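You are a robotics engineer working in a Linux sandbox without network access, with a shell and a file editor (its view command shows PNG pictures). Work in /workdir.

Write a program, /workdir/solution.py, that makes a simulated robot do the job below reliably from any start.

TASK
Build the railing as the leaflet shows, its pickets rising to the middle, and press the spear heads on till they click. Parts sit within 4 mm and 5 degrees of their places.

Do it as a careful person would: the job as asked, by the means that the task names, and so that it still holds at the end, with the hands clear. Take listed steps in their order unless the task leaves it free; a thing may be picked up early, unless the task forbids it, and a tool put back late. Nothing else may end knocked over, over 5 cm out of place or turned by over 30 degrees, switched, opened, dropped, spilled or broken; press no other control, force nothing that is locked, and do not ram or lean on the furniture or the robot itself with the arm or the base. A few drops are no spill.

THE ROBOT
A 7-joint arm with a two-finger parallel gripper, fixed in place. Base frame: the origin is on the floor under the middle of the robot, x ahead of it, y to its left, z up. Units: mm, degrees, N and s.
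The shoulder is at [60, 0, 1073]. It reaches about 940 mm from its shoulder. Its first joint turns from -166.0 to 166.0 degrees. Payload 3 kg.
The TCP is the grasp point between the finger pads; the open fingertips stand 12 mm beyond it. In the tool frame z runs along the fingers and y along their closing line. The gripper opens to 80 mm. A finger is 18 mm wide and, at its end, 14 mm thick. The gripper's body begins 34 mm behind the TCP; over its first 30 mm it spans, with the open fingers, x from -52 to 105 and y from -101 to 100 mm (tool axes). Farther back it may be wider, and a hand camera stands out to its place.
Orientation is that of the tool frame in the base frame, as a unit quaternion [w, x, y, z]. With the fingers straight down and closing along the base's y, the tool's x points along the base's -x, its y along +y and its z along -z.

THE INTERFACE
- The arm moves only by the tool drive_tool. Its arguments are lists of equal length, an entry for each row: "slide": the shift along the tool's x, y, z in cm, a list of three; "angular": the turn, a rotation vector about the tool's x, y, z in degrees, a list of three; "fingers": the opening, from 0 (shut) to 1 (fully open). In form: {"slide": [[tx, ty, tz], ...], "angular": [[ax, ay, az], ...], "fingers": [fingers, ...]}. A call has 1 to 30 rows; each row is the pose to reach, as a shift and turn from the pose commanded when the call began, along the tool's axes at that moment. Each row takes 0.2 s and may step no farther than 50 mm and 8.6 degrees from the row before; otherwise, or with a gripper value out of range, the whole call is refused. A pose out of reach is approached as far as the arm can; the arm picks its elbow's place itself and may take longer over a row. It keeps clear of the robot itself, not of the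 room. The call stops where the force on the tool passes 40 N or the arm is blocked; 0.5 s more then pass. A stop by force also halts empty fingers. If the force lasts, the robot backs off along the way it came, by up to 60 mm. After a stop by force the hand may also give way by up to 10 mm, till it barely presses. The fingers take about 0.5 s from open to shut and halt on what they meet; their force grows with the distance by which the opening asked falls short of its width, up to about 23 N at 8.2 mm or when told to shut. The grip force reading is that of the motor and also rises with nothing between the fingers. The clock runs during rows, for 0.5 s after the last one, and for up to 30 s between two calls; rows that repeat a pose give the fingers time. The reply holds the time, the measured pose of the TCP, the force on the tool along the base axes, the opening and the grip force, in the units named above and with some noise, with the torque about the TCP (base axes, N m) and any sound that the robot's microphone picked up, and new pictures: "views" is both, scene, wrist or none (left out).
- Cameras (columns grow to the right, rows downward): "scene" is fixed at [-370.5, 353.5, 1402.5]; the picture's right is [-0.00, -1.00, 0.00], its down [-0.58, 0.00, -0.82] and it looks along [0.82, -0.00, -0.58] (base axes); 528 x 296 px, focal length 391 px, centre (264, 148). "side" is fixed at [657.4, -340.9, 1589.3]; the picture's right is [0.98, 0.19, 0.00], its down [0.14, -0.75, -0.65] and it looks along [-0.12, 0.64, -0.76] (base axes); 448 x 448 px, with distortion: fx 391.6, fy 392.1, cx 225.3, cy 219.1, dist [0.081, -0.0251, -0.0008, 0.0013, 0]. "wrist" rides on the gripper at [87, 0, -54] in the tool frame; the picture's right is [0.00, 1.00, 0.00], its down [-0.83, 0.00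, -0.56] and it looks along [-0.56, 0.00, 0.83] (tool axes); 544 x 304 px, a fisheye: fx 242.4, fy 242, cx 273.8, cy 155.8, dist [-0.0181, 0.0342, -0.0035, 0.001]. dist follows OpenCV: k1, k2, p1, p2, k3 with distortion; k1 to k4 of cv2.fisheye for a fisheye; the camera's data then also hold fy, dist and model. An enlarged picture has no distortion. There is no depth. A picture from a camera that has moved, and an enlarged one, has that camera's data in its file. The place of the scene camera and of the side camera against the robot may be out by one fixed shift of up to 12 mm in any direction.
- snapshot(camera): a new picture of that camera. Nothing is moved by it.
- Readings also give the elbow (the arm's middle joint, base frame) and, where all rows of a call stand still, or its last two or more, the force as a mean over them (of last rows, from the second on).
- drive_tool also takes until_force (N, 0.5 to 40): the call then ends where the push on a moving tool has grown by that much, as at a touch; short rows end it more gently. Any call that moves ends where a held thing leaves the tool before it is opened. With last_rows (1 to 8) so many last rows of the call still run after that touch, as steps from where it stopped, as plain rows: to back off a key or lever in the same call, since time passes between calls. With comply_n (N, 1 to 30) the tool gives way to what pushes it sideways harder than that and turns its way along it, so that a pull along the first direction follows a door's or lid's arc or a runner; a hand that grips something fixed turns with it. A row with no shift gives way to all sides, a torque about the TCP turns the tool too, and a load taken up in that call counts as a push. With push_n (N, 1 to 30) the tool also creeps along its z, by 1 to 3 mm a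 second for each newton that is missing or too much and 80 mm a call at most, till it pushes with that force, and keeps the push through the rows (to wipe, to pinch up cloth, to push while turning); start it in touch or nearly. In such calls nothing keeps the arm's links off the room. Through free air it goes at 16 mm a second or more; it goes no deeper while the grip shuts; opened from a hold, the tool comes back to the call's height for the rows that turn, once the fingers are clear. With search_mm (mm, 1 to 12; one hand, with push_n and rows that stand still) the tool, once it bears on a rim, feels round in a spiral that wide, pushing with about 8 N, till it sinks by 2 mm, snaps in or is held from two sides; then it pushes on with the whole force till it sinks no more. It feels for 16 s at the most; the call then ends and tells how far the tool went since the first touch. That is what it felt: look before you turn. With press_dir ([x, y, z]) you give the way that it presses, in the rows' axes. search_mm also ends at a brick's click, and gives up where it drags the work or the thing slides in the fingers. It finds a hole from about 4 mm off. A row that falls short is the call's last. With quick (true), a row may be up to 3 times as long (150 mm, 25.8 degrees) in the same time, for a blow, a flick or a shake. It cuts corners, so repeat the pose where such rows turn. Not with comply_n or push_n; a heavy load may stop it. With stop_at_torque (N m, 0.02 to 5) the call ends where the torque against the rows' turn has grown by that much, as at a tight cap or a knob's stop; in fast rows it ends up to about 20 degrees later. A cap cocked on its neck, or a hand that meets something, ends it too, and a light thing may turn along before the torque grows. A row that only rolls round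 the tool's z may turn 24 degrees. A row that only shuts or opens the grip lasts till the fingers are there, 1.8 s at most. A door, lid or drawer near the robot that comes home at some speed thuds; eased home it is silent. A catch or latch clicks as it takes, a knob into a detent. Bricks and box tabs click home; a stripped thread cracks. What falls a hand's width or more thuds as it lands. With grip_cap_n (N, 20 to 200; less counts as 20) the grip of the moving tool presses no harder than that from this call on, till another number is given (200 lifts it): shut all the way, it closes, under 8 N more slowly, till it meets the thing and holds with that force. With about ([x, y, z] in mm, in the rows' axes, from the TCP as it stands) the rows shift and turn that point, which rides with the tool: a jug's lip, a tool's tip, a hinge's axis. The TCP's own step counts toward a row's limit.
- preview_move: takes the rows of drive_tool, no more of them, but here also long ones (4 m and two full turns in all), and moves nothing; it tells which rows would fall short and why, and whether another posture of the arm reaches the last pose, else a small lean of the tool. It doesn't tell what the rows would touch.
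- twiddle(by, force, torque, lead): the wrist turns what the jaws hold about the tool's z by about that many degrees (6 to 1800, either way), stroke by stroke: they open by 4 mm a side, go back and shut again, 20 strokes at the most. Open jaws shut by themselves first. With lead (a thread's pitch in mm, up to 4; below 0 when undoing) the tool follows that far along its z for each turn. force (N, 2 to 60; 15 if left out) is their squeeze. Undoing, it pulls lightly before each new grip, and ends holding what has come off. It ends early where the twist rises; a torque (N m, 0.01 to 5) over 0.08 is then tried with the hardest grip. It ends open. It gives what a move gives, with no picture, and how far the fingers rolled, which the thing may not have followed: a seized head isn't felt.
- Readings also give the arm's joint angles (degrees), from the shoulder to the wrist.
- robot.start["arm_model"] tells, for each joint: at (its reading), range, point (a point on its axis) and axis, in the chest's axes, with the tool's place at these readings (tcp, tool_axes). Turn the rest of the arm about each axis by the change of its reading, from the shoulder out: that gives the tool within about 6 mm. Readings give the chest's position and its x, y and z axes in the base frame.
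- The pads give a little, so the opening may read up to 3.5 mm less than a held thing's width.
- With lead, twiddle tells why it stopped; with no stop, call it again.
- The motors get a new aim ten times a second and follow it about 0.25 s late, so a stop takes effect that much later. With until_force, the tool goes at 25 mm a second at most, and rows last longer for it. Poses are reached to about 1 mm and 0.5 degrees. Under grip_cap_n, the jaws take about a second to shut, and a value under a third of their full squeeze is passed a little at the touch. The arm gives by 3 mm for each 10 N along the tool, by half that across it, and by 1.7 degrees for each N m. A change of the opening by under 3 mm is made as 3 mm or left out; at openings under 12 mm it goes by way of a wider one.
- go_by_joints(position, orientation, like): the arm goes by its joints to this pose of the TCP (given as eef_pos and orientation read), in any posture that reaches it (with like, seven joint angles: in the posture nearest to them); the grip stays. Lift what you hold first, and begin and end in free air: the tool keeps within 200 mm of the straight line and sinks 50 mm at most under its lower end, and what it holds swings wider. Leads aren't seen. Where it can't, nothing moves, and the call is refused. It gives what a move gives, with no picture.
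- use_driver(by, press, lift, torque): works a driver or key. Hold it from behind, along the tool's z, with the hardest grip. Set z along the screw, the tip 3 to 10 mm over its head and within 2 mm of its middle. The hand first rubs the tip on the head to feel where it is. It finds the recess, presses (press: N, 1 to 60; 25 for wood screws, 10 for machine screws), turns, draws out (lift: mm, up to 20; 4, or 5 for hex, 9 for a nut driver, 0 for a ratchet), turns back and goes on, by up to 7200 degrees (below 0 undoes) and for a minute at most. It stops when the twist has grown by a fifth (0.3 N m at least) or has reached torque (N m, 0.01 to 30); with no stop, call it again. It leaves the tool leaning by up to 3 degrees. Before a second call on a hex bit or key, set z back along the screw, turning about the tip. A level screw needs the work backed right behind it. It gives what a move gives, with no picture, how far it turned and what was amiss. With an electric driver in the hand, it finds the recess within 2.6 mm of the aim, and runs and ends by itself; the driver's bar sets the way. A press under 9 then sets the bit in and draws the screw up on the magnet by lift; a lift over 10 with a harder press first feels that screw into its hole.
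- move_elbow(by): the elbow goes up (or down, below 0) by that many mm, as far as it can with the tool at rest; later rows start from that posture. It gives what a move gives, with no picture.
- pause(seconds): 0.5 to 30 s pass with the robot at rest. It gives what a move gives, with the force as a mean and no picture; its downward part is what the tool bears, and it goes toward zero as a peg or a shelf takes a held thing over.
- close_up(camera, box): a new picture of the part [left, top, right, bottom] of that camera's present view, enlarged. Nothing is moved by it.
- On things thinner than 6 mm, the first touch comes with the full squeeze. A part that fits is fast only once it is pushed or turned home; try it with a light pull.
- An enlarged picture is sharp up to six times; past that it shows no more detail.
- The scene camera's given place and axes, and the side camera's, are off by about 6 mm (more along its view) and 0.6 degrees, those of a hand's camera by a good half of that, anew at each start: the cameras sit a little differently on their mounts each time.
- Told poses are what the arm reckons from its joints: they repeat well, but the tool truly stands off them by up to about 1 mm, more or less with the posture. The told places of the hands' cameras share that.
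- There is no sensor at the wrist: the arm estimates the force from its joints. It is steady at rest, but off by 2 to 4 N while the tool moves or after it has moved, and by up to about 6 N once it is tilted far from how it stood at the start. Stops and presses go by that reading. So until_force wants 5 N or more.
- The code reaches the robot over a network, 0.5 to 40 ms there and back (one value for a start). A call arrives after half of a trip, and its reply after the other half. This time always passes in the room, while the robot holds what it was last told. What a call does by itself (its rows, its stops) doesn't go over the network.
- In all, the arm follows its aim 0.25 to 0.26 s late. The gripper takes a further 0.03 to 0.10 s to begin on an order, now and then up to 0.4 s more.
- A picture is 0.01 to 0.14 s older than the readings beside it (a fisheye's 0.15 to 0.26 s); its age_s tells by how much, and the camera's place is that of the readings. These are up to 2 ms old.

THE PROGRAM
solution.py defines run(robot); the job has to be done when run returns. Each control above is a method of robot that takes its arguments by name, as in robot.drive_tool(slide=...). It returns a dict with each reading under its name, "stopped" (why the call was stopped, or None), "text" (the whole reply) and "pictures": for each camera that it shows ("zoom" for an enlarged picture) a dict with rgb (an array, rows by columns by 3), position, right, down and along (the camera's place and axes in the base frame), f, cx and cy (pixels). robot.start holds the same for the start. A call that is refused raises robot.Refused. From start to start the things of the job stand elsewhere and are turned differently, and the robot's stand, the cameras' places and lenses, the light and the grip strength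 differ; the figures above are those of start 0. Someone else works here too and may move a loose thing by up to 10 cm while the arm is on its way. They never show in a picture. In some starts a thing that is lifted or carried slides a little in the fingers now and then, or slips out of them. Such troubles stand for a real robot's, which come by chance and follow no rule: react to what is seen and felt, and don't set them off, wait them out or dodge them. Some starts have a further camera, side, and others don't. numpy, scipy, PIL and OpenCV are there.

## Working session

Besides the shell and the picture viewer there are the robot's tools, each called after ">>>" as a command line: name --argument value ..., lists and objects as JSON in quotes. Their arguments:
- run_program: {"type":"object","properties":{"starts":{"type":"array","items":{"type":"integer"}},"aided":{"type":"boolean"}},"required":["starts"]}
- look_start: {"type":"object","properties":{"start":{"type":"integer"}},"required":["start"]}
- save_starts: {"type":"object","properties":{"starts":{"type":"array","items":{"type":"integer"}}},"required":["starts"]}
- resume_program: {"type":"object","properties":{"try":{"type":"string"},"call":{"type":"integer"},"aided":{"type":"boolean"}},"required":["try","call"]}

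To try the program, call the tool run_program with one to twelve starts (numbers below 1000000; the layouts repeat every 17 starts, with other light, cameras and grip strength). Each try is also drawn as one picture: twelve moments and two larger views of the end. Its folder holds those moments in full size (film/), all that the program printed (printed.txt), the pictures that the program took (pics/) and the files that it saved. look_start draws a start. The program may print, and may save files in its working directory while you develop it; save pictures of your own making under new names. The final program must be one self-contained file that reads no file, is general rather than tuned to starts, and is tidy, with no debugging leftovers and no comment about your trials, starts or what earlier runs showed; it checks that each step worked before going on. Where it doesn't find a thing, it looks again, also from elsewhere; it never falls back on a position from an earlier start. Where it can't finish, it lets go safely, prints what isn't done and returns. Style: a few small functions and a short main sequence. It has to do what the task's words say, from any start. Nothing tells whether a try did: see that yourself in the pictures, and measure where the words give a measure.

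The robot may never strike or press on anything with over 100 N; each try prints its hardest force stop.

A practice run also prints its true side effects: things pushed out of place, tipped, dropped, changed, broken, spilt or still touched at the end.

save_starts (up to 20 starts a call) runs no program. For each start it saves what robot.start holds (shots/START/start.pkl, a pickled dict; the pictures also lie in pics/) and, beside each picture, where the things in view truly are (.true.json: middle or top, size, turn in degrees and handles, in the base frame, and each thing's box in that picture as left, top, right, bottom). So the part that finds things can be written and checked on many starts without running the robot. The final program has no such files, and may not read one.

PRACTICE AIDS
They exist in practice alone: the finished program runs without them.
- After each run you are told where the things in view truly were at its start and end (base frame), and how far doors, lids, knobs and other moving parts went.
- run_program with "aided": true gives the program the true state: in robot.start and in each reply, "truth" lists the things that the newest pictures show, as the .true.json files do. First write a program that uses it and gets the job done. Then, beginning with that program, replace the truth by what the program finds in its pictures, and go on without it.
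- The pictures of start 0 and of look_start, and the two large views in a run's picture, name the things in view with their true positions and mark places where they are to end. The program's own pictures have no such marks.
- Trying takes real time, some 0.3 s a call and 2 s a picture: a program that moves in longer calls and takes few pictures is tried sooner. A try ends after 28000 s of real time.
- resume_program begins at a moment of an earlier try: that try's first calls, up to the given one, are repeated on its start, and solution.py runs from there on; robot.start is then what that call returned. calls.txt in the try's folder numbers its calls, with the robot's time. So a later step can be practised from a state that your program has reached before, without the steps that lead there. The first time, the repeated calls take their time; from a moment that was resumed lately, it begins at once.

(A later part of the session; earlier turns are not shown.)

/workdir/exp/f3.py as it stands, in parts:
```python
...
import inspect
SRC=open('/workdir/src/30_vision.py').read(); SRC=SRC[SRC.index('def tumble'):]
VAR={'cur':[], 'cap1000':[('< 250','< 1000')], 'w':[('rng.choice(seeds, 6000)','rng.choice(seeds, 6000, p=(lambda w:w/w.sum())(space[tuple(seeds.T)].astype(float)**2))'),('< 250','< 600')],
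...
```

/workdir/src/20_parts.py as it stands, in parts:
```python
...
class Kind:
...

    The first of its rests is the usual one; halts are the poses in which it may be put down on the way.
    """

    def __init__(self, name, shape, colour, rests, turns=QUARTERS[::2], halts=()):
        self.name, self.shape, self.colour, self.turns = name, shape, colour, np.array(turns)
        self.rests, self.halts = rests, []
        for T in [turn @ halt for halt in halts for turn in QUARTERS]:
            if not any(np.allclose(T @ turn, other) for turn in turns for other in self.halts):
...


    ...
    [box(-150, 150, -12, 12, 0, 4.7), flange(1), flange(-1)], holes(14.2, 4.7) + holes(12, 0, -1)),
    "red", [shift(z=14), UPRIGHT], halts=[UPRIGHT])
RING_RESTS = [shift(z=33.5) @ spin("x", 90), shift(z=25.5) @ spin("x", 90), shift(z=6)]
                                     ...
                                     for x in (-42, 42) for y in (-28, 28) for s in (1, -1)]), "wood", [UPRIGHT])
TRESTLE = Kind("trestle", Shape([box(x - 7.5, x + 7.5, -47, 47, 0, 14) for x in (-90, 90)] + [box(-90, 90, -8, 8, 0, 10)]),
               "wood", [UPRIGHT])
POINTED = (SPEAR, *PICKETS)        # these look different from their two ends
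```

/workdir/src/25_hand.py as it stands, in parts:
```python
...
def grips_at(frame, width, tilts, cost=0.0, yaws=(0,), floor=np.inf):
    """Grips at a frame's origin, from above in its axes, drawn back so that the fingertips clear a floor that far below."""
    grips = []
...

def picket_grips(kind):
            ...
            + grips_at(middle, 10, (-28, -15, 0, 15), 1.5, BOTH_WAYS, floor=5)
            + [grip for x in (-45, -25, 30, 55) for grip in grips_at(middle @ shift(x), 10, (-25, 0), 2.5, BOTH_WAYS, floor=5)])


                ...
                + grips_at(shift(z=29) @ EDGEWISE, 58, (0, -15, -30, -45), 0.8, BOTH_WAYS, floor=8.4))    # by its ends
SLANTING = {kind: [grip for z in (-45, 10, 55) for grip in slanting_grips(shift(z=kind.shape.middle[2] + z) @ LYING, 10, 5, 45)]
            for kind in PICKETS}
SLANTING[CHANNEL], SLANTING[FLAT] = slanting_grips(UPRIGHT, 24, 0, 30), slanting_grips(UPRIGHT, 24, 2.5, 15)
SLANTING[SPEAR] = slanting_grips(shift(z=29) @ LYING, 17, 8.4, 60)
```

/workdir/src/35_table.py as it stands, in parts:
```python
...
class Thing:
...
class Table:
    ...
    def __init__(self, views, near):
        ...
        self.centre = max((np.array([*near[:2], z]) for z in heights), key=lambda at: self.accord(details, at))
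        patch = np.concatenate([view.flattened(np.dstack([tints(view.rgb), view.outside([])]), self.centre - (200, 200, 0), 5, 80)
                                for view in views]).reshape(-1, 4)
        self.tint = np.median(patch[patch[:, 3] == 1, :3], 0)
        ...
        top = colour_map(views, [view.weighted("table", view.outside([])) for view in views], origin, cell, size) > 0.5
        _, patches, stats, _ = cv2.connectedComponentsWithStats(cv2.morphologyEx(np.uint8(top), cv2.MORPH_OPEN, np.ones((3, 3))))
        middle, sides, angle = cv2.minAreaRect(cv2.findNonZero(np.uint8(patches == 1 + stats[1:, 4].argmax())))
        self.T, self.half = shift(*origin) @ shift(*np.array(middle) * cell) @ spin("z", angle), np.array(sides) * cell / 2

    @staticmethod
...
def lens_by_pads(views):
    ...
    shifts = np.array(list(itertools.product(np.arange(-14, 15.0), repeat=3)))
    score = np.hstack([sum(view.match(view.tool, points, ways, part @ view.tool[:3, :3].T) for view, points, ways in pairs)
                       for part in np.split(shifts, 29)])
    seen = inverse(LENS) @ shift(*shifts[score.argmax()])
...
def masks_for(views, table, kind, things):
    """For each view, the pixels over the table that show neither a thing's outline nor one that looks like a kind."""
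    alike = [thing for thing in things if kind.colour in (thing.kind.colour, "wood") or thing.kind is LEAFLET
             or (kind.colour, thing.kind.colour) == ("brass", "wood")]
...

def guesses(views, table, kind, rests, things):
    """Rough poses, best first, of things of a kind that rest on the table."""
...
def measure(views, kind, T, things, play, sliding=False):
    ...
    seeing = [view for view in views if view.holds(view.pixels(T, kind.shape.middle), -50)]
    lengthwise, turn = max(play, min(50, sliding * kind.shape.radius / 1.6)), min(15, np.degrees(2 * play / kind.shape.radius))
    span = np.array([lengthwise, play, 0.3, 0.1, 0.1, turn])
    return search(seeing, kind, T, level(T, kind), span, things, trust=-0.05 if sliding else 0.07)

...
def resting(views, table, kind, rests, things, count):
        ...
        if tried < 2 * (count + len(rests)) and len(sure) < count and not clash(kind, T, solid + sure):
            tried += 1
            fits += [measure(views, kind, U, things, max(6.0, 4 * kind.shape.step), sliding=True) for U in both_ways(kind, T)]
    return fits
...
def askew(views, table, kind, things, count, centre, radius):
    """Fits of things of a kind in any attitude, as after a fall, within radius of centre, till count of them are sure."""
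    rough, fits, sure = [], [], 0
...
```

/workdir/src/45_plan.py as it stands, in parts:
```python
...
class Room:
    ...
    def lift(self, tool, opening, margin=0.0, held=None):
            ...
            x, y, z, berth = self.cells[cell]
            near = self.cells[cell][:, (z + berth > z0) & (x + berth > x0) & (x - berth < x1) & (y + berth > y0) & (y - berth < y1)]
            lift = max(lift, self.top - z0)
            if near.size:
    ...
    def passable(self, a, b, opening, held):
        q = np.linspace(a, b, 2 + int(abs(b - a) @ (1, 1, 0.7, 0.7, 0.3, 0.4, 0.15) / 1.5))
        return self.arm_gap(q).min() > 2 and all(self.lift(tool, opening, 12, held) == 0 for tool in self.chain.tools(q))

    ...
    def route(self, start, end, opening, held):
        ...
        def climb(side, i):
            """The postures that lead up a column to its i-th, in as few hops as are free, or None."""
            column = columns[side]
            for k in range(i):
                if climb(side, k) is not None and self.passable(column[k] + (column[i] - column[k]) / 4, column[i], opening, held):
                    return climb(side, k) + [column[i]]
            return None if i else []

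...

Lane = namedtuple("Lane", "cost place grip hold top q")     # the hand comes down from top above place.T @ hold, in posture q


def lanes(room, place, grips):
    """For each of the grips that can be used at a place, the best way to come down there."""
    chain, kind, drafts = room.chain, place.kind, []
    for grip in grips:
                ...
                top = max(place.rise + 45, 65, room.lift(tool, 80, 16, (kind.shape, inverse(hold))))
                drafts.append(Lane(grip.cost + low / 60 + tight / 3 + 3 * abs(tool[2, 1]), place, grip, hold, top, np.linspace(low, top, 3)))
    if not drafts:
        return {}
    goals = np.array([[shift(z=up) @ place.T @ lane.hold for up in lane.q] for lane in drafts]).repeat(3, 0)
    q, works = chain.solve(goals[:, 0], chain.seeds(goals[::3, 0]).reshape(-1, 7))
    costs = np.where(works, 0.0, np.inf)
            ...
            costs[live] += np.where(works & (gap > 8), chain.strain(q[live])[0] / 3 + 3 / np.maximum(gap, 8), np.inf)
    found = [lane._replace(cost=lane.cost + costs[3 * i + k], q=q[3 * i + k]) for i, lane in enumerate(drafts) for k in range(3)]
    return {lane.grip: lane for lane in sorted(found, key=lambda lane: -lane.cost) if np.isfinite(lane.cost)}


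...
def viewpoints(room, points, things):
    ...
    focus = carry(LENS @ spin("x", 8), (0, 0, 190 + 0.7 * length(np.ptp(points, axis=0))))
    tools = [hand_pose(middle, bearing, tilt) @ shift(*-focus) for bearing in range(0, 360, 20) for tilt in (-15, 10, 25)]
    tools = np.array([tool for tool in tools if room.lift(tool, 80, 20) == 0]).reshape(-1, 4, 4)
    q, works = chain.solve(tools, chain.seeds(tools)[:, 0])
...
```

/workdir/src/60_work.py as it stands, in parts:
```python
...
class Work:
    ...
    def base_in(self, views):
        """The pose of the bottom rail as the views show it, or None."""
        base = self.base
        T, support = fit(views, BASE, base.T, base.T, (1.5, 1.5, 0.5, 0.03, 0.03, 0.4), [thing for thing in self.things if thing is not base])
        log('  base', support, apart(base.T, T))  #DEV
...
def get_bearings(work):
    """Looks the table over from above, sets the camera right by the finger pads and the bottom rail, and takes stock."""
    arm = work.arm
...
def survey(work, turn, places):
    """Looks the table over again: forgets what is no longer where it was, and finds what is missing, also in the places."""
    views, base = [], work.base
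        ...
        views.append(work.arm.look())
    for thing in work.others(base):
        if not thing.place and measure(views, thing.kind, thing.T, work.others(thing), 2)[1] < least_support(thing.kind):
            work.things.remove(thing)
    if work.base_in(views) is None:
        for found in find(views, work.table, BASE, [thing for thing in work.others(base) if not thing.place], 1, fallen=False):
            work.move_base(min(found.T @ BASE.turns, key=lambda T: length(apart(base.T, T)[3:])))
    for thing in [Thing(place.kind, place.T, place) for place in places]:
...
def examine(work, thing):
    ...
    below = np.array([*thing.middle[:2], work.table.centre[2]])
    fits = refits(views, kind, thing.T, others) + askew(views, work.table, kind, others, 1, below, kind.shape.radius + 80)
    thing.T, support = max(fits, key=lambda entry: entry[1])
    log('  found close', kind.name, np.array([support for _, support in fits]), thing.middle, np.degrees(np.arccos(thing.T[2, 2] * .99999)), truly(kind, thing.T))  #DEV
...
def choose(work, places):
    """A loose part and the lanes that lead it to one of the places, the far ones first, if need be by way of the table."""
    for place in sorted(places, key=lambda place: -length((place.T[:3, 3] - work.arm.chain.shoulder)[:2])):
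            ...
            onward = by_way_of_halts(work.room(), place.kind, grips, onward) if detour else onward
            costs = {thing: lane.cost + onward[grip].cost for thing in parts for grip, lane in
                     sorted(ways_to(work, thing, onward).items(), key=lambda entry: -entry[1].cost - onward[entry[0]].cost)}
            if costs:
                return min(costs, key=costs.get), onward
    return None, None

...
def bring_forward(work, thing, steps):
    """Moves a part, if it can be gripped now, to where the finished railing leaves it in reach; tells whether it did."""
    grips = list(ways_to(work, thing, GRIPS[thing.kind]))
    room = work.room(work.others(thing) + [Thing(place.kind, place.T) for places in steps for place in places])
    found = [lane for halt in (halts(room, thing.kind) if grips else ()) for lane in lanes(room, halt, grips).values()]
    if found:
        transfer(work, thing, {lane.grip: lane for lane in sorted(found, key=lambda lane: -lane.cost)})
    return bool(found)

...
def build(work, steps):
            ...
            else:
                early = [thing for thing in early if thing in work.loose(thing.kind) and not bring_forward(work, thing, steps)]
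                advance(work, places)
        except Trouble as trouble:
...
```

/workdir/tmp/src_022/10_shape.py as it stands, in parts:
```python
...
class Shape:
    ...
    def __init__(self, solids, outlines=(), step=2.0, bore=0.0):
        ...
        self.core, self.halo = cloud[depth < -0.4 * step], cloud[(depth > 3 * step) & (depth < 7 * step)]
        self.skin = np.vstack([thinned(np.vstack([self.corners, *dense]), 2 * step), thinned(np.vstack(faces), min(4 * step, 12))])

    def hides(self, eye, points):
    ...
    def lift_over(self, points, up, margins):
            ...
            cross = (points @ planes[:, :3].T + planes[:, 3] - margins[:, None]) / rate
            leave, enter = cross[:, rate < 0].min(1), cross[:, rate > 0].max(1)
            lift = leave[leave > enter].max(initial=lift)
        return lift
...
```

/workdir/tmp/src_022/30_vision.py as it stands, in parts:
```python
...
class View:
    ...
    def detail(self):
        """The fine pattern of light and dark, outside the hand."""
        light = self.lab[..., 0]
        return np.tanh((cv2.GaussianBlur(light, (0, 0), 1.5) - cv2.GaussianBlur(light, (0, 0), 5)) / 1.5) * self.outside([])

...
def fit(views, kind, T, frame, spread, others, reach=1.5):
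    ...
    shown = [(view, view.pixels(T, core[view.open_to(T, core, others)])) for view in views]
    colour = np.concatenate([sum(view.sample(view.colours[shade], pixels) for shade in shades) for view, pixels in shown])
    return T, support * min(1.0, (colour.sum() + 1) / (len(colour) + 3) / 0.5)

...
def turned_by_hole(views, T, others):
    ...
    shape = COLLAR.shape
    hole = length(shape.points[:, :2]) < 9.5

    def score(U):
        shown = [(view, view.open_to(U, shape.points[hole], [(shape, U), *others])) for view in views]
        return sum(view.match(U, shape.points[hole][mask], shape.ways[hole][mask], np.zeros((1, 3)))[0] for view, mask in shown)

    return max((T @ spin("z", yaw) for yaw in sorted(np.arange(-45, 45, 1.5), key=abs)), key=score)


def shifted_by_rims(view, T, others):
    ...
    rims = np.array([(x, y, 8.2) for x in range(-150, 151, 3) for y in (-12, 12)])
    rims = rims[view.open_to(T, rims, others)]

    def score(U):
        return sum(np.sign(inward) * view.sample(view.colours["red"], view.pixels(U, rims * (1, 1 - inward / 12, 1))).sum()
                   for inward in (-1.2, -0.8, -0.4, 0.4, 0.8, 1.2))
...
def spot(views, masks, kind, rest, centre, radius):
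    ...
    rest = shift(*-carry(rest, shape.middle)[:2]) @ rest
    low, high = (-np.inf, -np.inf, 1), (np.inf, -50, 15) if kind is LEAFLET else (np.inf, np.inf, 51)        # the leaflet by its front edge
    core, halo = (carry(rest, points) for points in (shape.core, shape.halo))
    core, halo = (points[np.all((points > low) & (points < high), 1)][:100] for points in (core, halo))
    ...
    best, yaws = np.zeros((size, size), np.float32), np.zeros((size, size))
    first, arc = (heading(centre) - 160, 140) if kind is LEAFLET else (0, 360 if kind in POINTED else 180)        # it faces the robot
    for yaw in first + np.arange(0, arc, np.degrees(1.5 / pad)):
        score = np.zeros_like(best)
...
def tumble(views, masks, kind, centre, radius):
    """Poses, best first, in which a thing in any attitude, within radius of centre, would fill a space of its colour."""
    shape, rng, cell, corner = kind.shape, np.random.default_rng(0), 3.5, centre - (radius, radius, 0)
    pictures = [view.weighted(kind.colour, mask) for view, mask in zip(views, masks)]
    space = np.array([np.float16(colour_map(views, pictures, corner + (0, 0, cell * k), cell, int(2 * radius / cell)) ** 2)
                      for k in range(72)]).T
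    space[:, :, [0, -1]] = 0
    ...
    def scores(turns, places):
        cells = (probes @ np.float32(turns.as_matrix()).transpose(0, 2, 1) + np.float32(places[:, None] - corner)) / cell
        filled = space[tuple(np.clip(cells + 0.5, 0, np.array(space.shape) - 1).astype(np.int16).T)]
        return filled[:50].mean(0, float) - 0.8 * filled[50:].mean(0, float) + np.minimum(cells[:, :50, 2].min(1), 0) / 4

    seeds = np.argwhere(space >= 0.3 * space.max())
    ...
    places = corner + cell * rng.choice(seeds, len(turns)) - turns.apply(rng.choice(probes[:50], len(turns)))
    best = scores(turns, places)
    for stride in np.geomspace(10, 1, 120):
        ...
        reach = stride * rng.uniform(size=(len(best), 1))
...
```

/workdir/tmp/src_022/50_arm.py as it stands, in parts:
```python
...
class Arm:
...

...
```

```bash
cd /workdir && rm -rf tmp/src_023 && cp -r src tmp/src_023 && cat > tmp/e.py <<'E'
exec(open('/workdir/tools/ed.py').read())
f='10_shape.py'
sub(f,'''np.vstack([thinned(np.vstack([self.corners, *dense]), 2 * step), thinned(''','''np.vstack([thinned(np.vstack([self.corners, *dense]), 2 * step),
                               thinned(''')
sub(f,'''            leave, enter = cross[:, rate < 0].min(1), cross[:, rate > 0].max(1)
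            lift = leave[leave > enter].max(initial=lift)''','''            last, first = cross[:, rate < 0].min(1), cross[:, rate > 0].max(1)
            lift = last[last > first].max(initial=lift)''')
f='20_parts.py'
sub(f,'''TRESTLE = Kind("trestle", Shape([box(x - 7.5, x + 7.5, -47, 47, 0, 14) for x in (-90, 90)] + [box(-90, 90, -8, 8, 0, 10)]),
               "wood", [UPRIGHT])''','''TRESTLE = Kind("trestle", Shape(
    [box(x - 7.5, x + 7.5, -47, 47, 0, 14) for x in (-90, 90)] + [box(-90, 90, -8, 8, 0, 10)]), "wood", [UPRIGHT])''')
sub(f,'turns=QUARTERS[::2], halts=()):','turns=QUARTERS[::2], stops=()):')
sub(f,'for halt in halts for turn','for stop in stops for turn'); sub(f,'[turn @ halt for','[turn @ stop for')
sub(f,'halts=[UPRIGHT])','stops=[UPRIGHT])')
sub(f,'''    The first of its rests is the usual one; halts are the poses in which it may be put down on the way.''','''    The first of its rests is the usual one. Its halts, in which it may be put down on the way, are the
    stops at each quarter turn.''')
f='25_hand.py'
sub(f,'''"""Grips at a frame's origin, from above in its axes, drawn back so that the fingertips clear a floor that far below."""''','''"""Grips from above at a frame's origin, drawn back so that the fingertips clear a floor that far below."""''')
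sub(f,'''            + [grip for x in (-45, -25, 30, 55) for grip in grips_at(''','''            + [grip for x in (-45, -25, 30, 55)
               for grip in grips_at(''')
between(f,'SLANTING = {','SLANTING[CHANNEL]','''SLANTING = {kind: [grip for z in kind.shape.middle[2] + np.array([-45, 10, 55])
                   for grip in slanting_grips(shift(z=z) @ LYING, 10, 5, 45)] for kind in PICKETS}
''')
f='30_vision.py'
sub(f,'''        light = self.lab[..., 0]
        return np.tanh((cv2.GaussianBlur(light, (0, 0), 1.5) - cv2.GaussianBlur(light, (0, 0), 5)) / 1.5) * self.outside([])''','''        fine, coarse = (cv2.GaussianBlur(self.lab[..., 0], (0, 0), blur) for blur in (1.5, 5))
        return np.tanh((fine - coarse) / 1.5) * self.outside([])''')
sub(f,'''for shade in shades) for view, pixels in shown])''','''for shade in shades)
                             for view, pixels in shown])''')
between(f,'''    hole = length(shape.points[:, :2]) < 9.5''','''    return max((T @ spin("z", yaw)''','''    hole = length(shape.points[:, :2]) < 9.5
    points, ways = shape.points[hole], shape.ways[hole]

    def score(U):
        shown = [(view, view.open_to(U, points, [(shape, U), *others])) for view in views]
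        return sum(view.match(U, points[mask], ways[mask], np.zeros((1, 3)))[0] for view, mask in shown)

''')
sub(f,'''    rims = rims[view.open_to(T, rims, others)]
''','''    rims, red = rims[view.open_to(T, rims, others)], view.colours["red"]
''')
sub(f,'view.sample(view.colours["red"], view.pixels(U, rims','view.sample(red, view.pixels(U, rims')
sub(f,'''    low, high = (-np.inf, -np.inf, 1), (np.inf, -50, 15) if kind is LEAFLET else (np.inf, np.inf, 51)        # the leaflet by its front edge
''','''    low, high, first, arc = (-np.inf, -np.inf, 1), (np.inf, np.inf, 51), 0, 360 if kind in POINTED else 180
    if kind is LEAFLET:        # it faces the robot, and is known by its front edge
        high, first, arc = (np.inf, -50, 15), heading(centre) - 160, 140
''')
sub(f,'''    first, arc = (heading(centre) - 160, 140) if kind is LEAFLET else (0, 360 if kind in POINTED else 180)        # it faces the robot
''','')
sub(f,'''"""Poses, best first, in which a thing in any attitude, within radius of centre, would fill a space of its colour."""''','''"""Poses in any attitude, best first, in which a thing within radius of centre would fill a space of its colour."""''')
sub(f,'''    space = np.array([np.float16(colour_map(views, pictures, corner + (0, 0, cell * k), cell, int(2 * radius / cell)) ** 2)
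''','''    size = int(2 * radius / cell)
    space = np.array([np.float16(colour_map(views, pictures, corner + (0, 0, cell * k), cell, size) ** 2)
''')
sub(f,'''        cells = (probes @ np.float32(turns.as_matrix()).transpose(0, 2, 1) + np.float32(places[:, None] - corner)) / cell
''','''        turned = probes @ np.float32(turns.as_matrix()).transpose(0, 2, 1)
        cells = (turned + np.float32(places[:, None] - corner)) / cell
''')
sub(f,'''        return filled[:50].mean(0, float) - 0.8 * filled[50:].mean(0, float) + np.minimum(cells[:, :50, 2].min(1), 0) / 4
''','''        sunk = np.maximum(-cells[:, :50, 2].min(1), 0)
        return filled[:50].mean(0, float) - 0.8 * filled[50:].mean(0, float) - sunk / 4
''')
sub(f,'''* reach / length(shape.core.std(0)[CROSSWISE]))''','''* reach / radii)''')
sub(f,'''    best = scores(turns, places)
''','''    best, radii = scores(turns, places), length(shape.core.std(0)[CROSSWISE])
''')
f='35_table.py'
sub(f,'''        patch = np.concatenate([view.flattened(np.dstack([tints(view.rgb), view.outside([])]), self.centre - (200, 200, 0), 5, 80)
''','''        corner = self.centre - (200, 200, 0)
        patch = np.concatenate([view.flattened(np.dstack([tints(view.rgb), view.outside([])]), corner, 5, 80)
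''')
sub(f,'''        _, patches, stats, _ = cv2.connectedComponentsWithStats(cv2.morphologyEx(np.uint8(top), cv2.MORPH_OPEN, np.ones((3, 3))))
''','''        top = cv2.morphologyEx(np.uint8(top), cv2.MORPH_OPEN, np.ones((3, 3)))
        _, patches, stats, _ = cv2.connectedComponentsWithStats(top)
''')
sub(f,'''        self.T, self.half = shift(*origin) @ shift(*np.array(middle) * cell) @ spin("z", angle), np.array(sides) * cell / 2
''','''        self.T = shift(*origin) @ shift(*np.array(middle) * cell) @ spin("z", angle)
        self.half = np.array(sides) * cell / 2
''')
sub(f,'''.T) for view, points, ways in pairs)
                       for part in''','''.T)
                           for view, points, ways in pairs) for part in''')
between(f,'''    alike = [thing for thing in things if kind.colour''','''def guesses''','''    similar = [thing for thing in things if kind.colour in (thing.kind.colour, "wood") or thing.kind is LEAFLET
               or (kind.colour, thing.kind.colour) == ("brass", "wood")]
    brush = np.ones((5, 5))
    outlines = [cv2.morphologyEx(cv2.dilate(view.outside(things), brush), cv2.MORPH_GRADIENT, brush) for view in views]
    return [view.outside(similar) * table.mask(view) * (1 - outline) for view, outline in zip(views, outlines)]


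''')
sub(f,'''    lengthwise, turn = max(play, min(50, sliding * kind.shape.radius / 1.6)), min(15, np.degrees(2 * play / kind.shape.radius))
    span = np.array([lengthwise, play, 0.3, 0.1, 0.1, turn])
''','''    lengthwise = max(play, min(50, sliding * kind.shape.radius / 1.6))
    span = np.array([lengthwise, play, 0.3, 0.1, 0.1, min(15, np.degrees(2 * play / kind.shape.radius))])
''')
sub(f,'''            tried += 1
            fits += [measure(views, kind, U, things, max(6.0, 4 * kind.shape.step), sliding=True) for U in both_ways(kind, T)]''','''            tried, play = tried + 1, max(6.0, 4 * kind.shape.step)
            fits += [measure(views, kind, U, things, play, sliding=True) for U in both_ways(kind, T)]''')
sub(f,'"""Fits of things of a kind in any attitude, as after a fall, within radius of centre, till count of them are sure."""','"""Fits of fallen things of a kind, in any attitude and within radius of centre, till count of them are sure."""')
f='45_plan.py'
sub(f,'''            near = self.cells[cell][:, (z + berth > z0) & (x + berth > x0) & (x - berth < x1) & (y + berth > y0) & (y - berth < y1)]
''','''            below = (x + berth > x0) & (x - berth < x1) & (y + berth > y0) & (y - berth < y1)
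            near = self.cells[cell][:, below & (z + berth > z0)]
''')
sub(f,'''        return self.arm_gap(q).min() > 2 and all(self.lift(tool, opening, 12, held) == 0 for tool in self.chain.tools(q))''','''        return self.arm_gap(q).min() > 2 and not any(self.lift(T, opening, 12, held) for T in self.chain.tools(q))''')
sub(f,'''            column = columns[side]
            for k in range(i):
                if climb(side, k) is not None and self.passable(column[k] + (column[i] - column[k]) / 4, column[i], opening, held):
                    return climb(side, k) + [column[i]]
''','''            q = columns[side][i]
            for k, foot in enumerate(columns[side][:i]):
                if climb(side, k) is not None and self.passable(foot + (q - foot) / 4, q, opening, held):
                    return climb(side, k) + [q]
''')
sub(f,'''Lane = namedtuple("Lane", "cost place grip hold top q")     # the hand comes down from top above place.T @ hold, in posture q
''','''# The hand comes down to place.T @ hold from top above it, where the arm has the posture q
Lane = namedtuple("Lane", "cost place grip hold top q")
''')
sub(f,'''                drafts.append(Lane(grip.cost + low / 60 + tight / 3 + 3 * abs(tool[2, 1]), place, grip, hold, top, np.linspace(low, top, 3)))
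''','''                drafts.append(Lane(grip.cost + low / 60 + tight / 3 + 3 * abs(tool[2, 1]), place, grip, hold, top, None))
                goals += [[shift(z=up) @ tool for up in np.linspace(low, top, 3)]] * 3
''')
sub(f,'''    chain, kind, drafts = room.chain, place.kind, []''','''    chain, kind, drafts, goals = room.chain, place.kind, [], []''')
sub(f,'''    goals = np.array([[shift(z=up) @ place.T @ lane.hold for up in lane.q] for lane in drafts]).repeat(3, 0)
''','''    goals = np.array(goals)
''')
sub(f,'''    found = [lane._replace(cost=lane.cost + costs[3 * i + k], q=q[3 * i + k]) for i, lane in enumerate(drafts) for k in range(3)]
    return {lane.grip: lane for lane in sorted(found, key=lambda lane: -lane.cost) if np.isfinite(lane.cost)}
''','''    return cheapest(drafts[i // 3]._replace(cost=drafts[i // 3].cost + costs[i], q=q[i])
                    for i in np.flatnonzero(np.isfinite(costs)))


def cheapest(found):
    """Of some lanes, the cheapest for each grip."""
    return {lane.grip: lane for lane in sorted(found, key=lambda lane: -lane.cost)}
''')
sub(f,'''drafts.append(Lane(grip.cost + low / 60 + tight / 3 + 3 * abs(tool[2, 1]), place, grip, hold, top, None))''','''cost = grip.cost + low / 60 + tight / 3 + 3 * abs(tool[2, 1])
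                drafts.append(Lane(cost, place, grip, hold, top, None))''')
sub(f,'''@ shift(*-focus) for bearing in range(0, 360, 20)''','''@ shift(*-focus)
             for bearing in range(0, 360, 20)''')
f='50_arm.py'
sub(f,'''            return self.move(*tools[1:5], step=15) and (self.swing(q, tries - 1) if tries else self.move(*tools[5:], step=15))''','''            if not tries:
                return self.move(*tools[1:], step=15)
            return self.move(*tools[1:5], step=15) and self.swing(q, tries - 1)''')
f='60_work.py'
sub(f,'''        base = self.base
        T, support = fit(views, BASE, base.T, base.T, (1.5, 1.5, 0.5, 0.03, 0.03, 0.4), [thing for thing in self.things if thing is not base])''','''        base, others = self.base, [thing for thing in self.things if thing is not self.base]
        T, support = fit(views, BASE, base.T, base.T, (1.5, 1.5, 0.5, 0.03, 0.03, 0.4), others)''')
sub(f,'"""Looks the table over from above, sets the camera right by the finger pads and the bottom rail, and takes stock."""','"""Looks the table over, sets the camera right by the finger pads and the bottom rail, and takes stock."""')
sub(f,'"""Looks the table over again: forgets what is no longer where it was, and finds what is missing, also in the places."""','"""Looks the table over again: forgets what is not where it was, and finds what is missing, also in the places."""')
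sub(f,'''    for thing in work.others(base):
        if not thing.place and measure(''','''    for thing in [thing for thing in work.others(base) if not thing.place]:
        if measure(''')
sub(f,'''        for found in find(views, work.table, BASE, [thing for thing in work.others(base) if not thing.place], 1, fallen=False):
''','''        loose = [thing for thing in work.others(base) if not thing.place]
        for found in find(views, work.table, BASE, loose, 1, fallen=False):
''')
sub(f,'''    fits = refits(views, kind, thing.T, others) + askew(''','''    fits = refits(views, kind, thing.T, others)
    fits += askew(''')
sub(f,'"""A loose part and the lanes that lead it to one of the places, the far ones first, if need be by way of the table."""','"""A loose part and the lanes that lead it to one of the places, far ones first, if need be by way of a halt."""')
sub(f,'''            costs = {thing: lane.cost + onward[grip].cost for thing in parts for grip, lane in
                     sorted(ways_to(work, thing, onward).items(), key=lambda entry: -entry[1].cost - onward[entry[0]].cost)}
            if costs:
                return min(costs, key=costs.get), onward
''','''            costs = [(lane.cost + onward[grip].cost, thing) for thing in parts
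                     for grip, lane in ways_to(work, thing, onward).items()]
            if costs:
                return min(costs, key=lambda entry: entry[0])[1], onward
''')
sub(f,'"""Moves a part, if it can be gripped now, to where the finished railing leaves it in reach; tells whether it did."""','"""Moves a part to where the finished railing leaves it in reach; tells whether that could be done now."""')
sub(f,'''    found = [lane for halt in (halts(room, thing.kind) if grips else ()) for lane in lanes(room, halt, grips).values()]
    if found:
        transfer(work, thing, {lane.grip: lane for lane in sorted(found, key=lambda lane: -lane.cost)})
''','''    found = [lane for halt in (halts(room, thing.kind) if grips else ()) for lane in lanes(room, halt, grips).values()]
    if found:
        transfer(work, thing, cheapest(found))
''')
sub(f,'''                early = [thing for thing in early if thing in work.loose(thing.kind) and not bring_forward(work, thing, steps)]''','''                early = [thing for thing in early
                         if thing in work.loose(thing.kind) and not bring_forward(work, thing, steps)]''')
E
python tmp/e.py; bash tools/build.sh; for f in src/*.py; do awk -v f=$(basename $f) 'length>120 && !/#DEV$/{print f":"FNR": "$0}' $f; done; sed -n 25,200p exp/p1.py; cat exp/s5.py
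```

```text
1831 solution.py
                picks=lanes(R(t),at(t),GRIPS[kind]); fut=Room(chain,tb,[o for o in things]+ghosts,poles)
                plans=[(picks[g].cost+l.cost,picks[g],l) for h in halts(fut,kind) for g,l in lanes(fut,h,list(picks)).items()]
                if plans: c,a,b=min(plans,key=lambda e:e[0]); say('  stage',kind.name,desc(a,R(t)),desc(b,R(t))); t.T=b.place.T
                else: say('  cannot stage',kind.name,len(picks))
    for step in steps:
        line=''; todo=sorted(step,key=lambda p:-length(p.T[:2,3]-chain.shoulder[:2])); n=0
        while todo:
            place=todo[0]; n+=1
            kind=place.kind; puts=lanes(R(),place,GRIPS[kind]); loose=[t for t in things if t.kind is kind and not t.place]
            picks={t:lanes(R(t),at(t),list(puts)) for t in loose}
            plans=[(l.cost+puts[g].cost,t,l,puts[g]) for t in loose for g,l in picks[t].items()]
            if not plans:
                picks={t:lanes(R(t),at(t),GRIPS[kind]) for t in loose}
                on=by_way_of_halts(R(),kind,GRIPS[kind],puts)
                plans=[(l.cost+on[g].cost,t,l,on[g]) for t in loose for g,l in picks[t].items() if g in on]
            if not plans or n>15:
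                line+=f' [FAIL puts {len(puts)} picks {[len(p) for p in picks.values()]} r {[round(length(t.middle[:2]-chain.shoulder[:2])) for t in loose]}]'
                loose[0].T=place.T; loose[0].place=place; todo.pop(0); ok=False; continue
            c,t,a,b=min(plans,key=lambda e:e[0])
            w1=R().route(q,a.q,80,None); w2=R(t).route(a.q,b.q,round(a.grip.width),(kind.shape,inverse(a.hold)))
            line+=f' |g{GRIPS[kind].index(a.grip)} {desc(a,R(t))}>{desc(b,R(t))}'+('' if w1 else ' NOWAY1')+('' if w2 else ' NOWAY2'); q=b.q
            t.T=b.place.T
            if b.place is place: t.place=place; todo.pop(0)
            else: line+=' HALT'
        say(kind.name[-6:],line)
    return ok
if __name__=='__main__':
  for n in eval(sys.argv[1]):
    t0=time.time(); print('== layout',n); simulate(*scene(n),lambda *a:print(*a,flush=True)); print(round(time.time()-t0),'s')
exec(open('/workdir/exp/data.py').read())
LINES=[]
def log(*a): LINES.append(a)
def err(t,truth):
    c=[u for u in truth if u.kind is t.kind]
    u=min(c,key=lambda u:length(u.middle-t.middle))
    return length(u.middle-t.middle),min(length(apart(u.T@S,t.T)[3:]) for S in t.kind.turns)
def truth_of(n):
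    th={}
    for l in survey(17+n%17):
        for k,U in true_things(l[3]): th[(k.name,tuple(U[:3,3].round()))]=Thing(k,U)
    return list(th.values())
def sight(n):
    V=load_views(glob.glob(f'/workdir/runs/01[23]_start{n}')[0]); views=V[:9]
    az=heading(views[2].tool[:3,3]-[60,0,0]); near=np.array([60+560*np.cos(np.radians(az)),560*np.sin(np.radians(az)),743.])
    return views,*first_sight(views,V[9:11],near)
if __name__=='__main__':
  for n in eval(sys.argv[1]):
    t0=time.time(); LINES.clear(); views,lens,tb,base=sight(n); truth=truth_of(n); things=[base]; t1=time.time()
    take_stock(views,tb,things,False)
    line=f'{n} z{base.T[2,3]:.1f} base {err(base,truth)[0]:.1f} {np.array([l[1][0] for l in LINES if l[0]=="rail"])}'
    for l in [l for l in LINES if l[0] in ("slots","find")]:
        if l[0]=='slots': line+=' '+' '.join(','.join(f'{100*x:.0f}' for x in np.diff(m)) for m in l[2][np.argsort(l[2][:,2])])
        else:
            c=STOCK[KINDS[l[1]]]; s=np.r_[np.sort(l[3])[::-1],np.zeros(6)]; line+=f' |{l[1][:2]}{l[1][-1]}{"" if not missing(KINDS[l[1]],things) else "!!"} {100*s[c-1]:.0f}/{100*s[c]:.0f}'
    bad=[(t.kind.name,*np.round(err(t,truth)).tolist()) for t in things if t.kind.colour not in('wood','paper') and t.kind is not SPEAR and (err(t,truth)[0]>3 or err(t,truth)[1]>10)]
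    print(line,bad,round(t1-t0),round(time.time()-t1),flush=True)
    ims=[draw(v,[tuple(t) for t in things],things) for v in views]; mont(ims,f'/workdir/tmp/inv{n%17}.png',3,.8)
    pickle.dump(([(t.kind.name,t.T) for t in things],tb.T,tb.half,tb.centre),open(f'/workdir/tmp/inv{n%17}.pkl','wb'))
```

```bash
cd /workdir && export OMP_NUM_THREADS=1 OPENBLAS_NUM_THREADS=1; (python exp/s5.py "[36,41]" > tmp/o1.txt 2>&1 & python exp/p1.py "[5]" > tmp/o2.txt 2>&1; wait); cat tmp/o1.txt tmp/o2.txt | cut -c1-300; cat > exp/x2.py <<'E'
exec(open('/workdir/exp/w4.py').read().split("if __name__")[0])
def log(*a): print(*a)
run='/workdir/runs/022_start99'
w,v=work_at(run,51); V=load_views(run,range(43,52))[43:52]; w.table.failed=[]
t=[t for t in w.loose(SHORT)][0]; print(t.middle); w.forget(t); t0=time.time()
F=find(V,w.table,SHORT,w.things,1,True); print([f.middle for f in F],time.time()-t0)
E
python exp/x2.py
```

```text
36 z738.4 base 1.7 [0.79] |let 85/0 |pid 89/0 -24,-23 -20,-20 43,-24 41,-6 15,38 |chl 62/0 |fll 82/0 |rig 80/0 |rid 84/0 |tre 65/0 |cor 82/0 |spd 70/56 [] 11 46
41 z739.2 base 1.3 [0.37 0.78] |let 63/0 |pid 87/0 -11,-7 -4,-12 39,-13 37,-6 7,36 |chl 61/0 |fll 85/0 |rig 80/0 |rid 75/0 |tre 64/0 |cor 76/0 |spd 66/49 [] 14 41
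== layout 5
  stage collar t-45 c1.8 lo0 t-45 c0.9 lo0
picket  |g0 t-0 c0.1 lo0>t0 c0.1 lo0 |g0 t-0 c0.1 lo0>t0 c0.1 lo0 |g2 t-10 c0.2 lo0>t-10 c0.1 lo0 |g0 t-0 c0.1 lo0>t0 c0.1 lo0 |g0 t-0 c0.1 lo0>t0 c0.1 lo0
collar  |g55 t0 c0.2 lo0>t-0 c1.2 lo62 |g4 t-0 c0.2 lo0>t0 c1.9 lo102 |g21 t0 c0.2 lo0>t0 c1.2 lo62
l rail  |g0 t-0 c0.2 lo0>t0 c1.6 lo92
ring  |g0 t-0 c0.1 lo0>t10 c0.3 lo9 |g0 t10 c0.1 lo0>t10 c0.6 lo29 |g0 t5 c0.6 lo0>t-10 c0.6 lo29 |g0 t20 c0.7 lo0>t-10 c0.3 lo9
t rail  |g0 t0 c0.2 lo0>t0 c0.7 lo37
r head  |g10 t-1 c0.1 lo0>t-90 c0.3 lo0 |g10 t-1 c0.1 lo0>t-90 c0.4 lo0 |g10 t-1 c0.1 lo0>t-90 c0.7 lo0 |g8 t-11 c0.1 lo0>t-100 c1.0 lo0 |g12 t9 c0.4 lo0>t-80 c0.5 lo0
143 s
[313.01 379.02 747.99]
find short picket 1 [0.55 0.52 0.11 0.14 0.59 0.6  0.16 0.1  0.21 0.18 0.56 0.63]
askew short picket [0.47 0.46 0.11 0.14 0.49 0.5  0.16 0.1  0.21 0.18 0.48 0.52 0.78 0.78 0.25 0.29 0.13 0.18 0.1  0.11 0.24 0.28 0.29 0.33 0.16 0.19 0.13 0.13]
  found short picket 0.78495026 False [207.35 607.4  820.06] 179.73278711823588 
[array([207.35, 607.4 , 820.06])] 37.19737243652344
```

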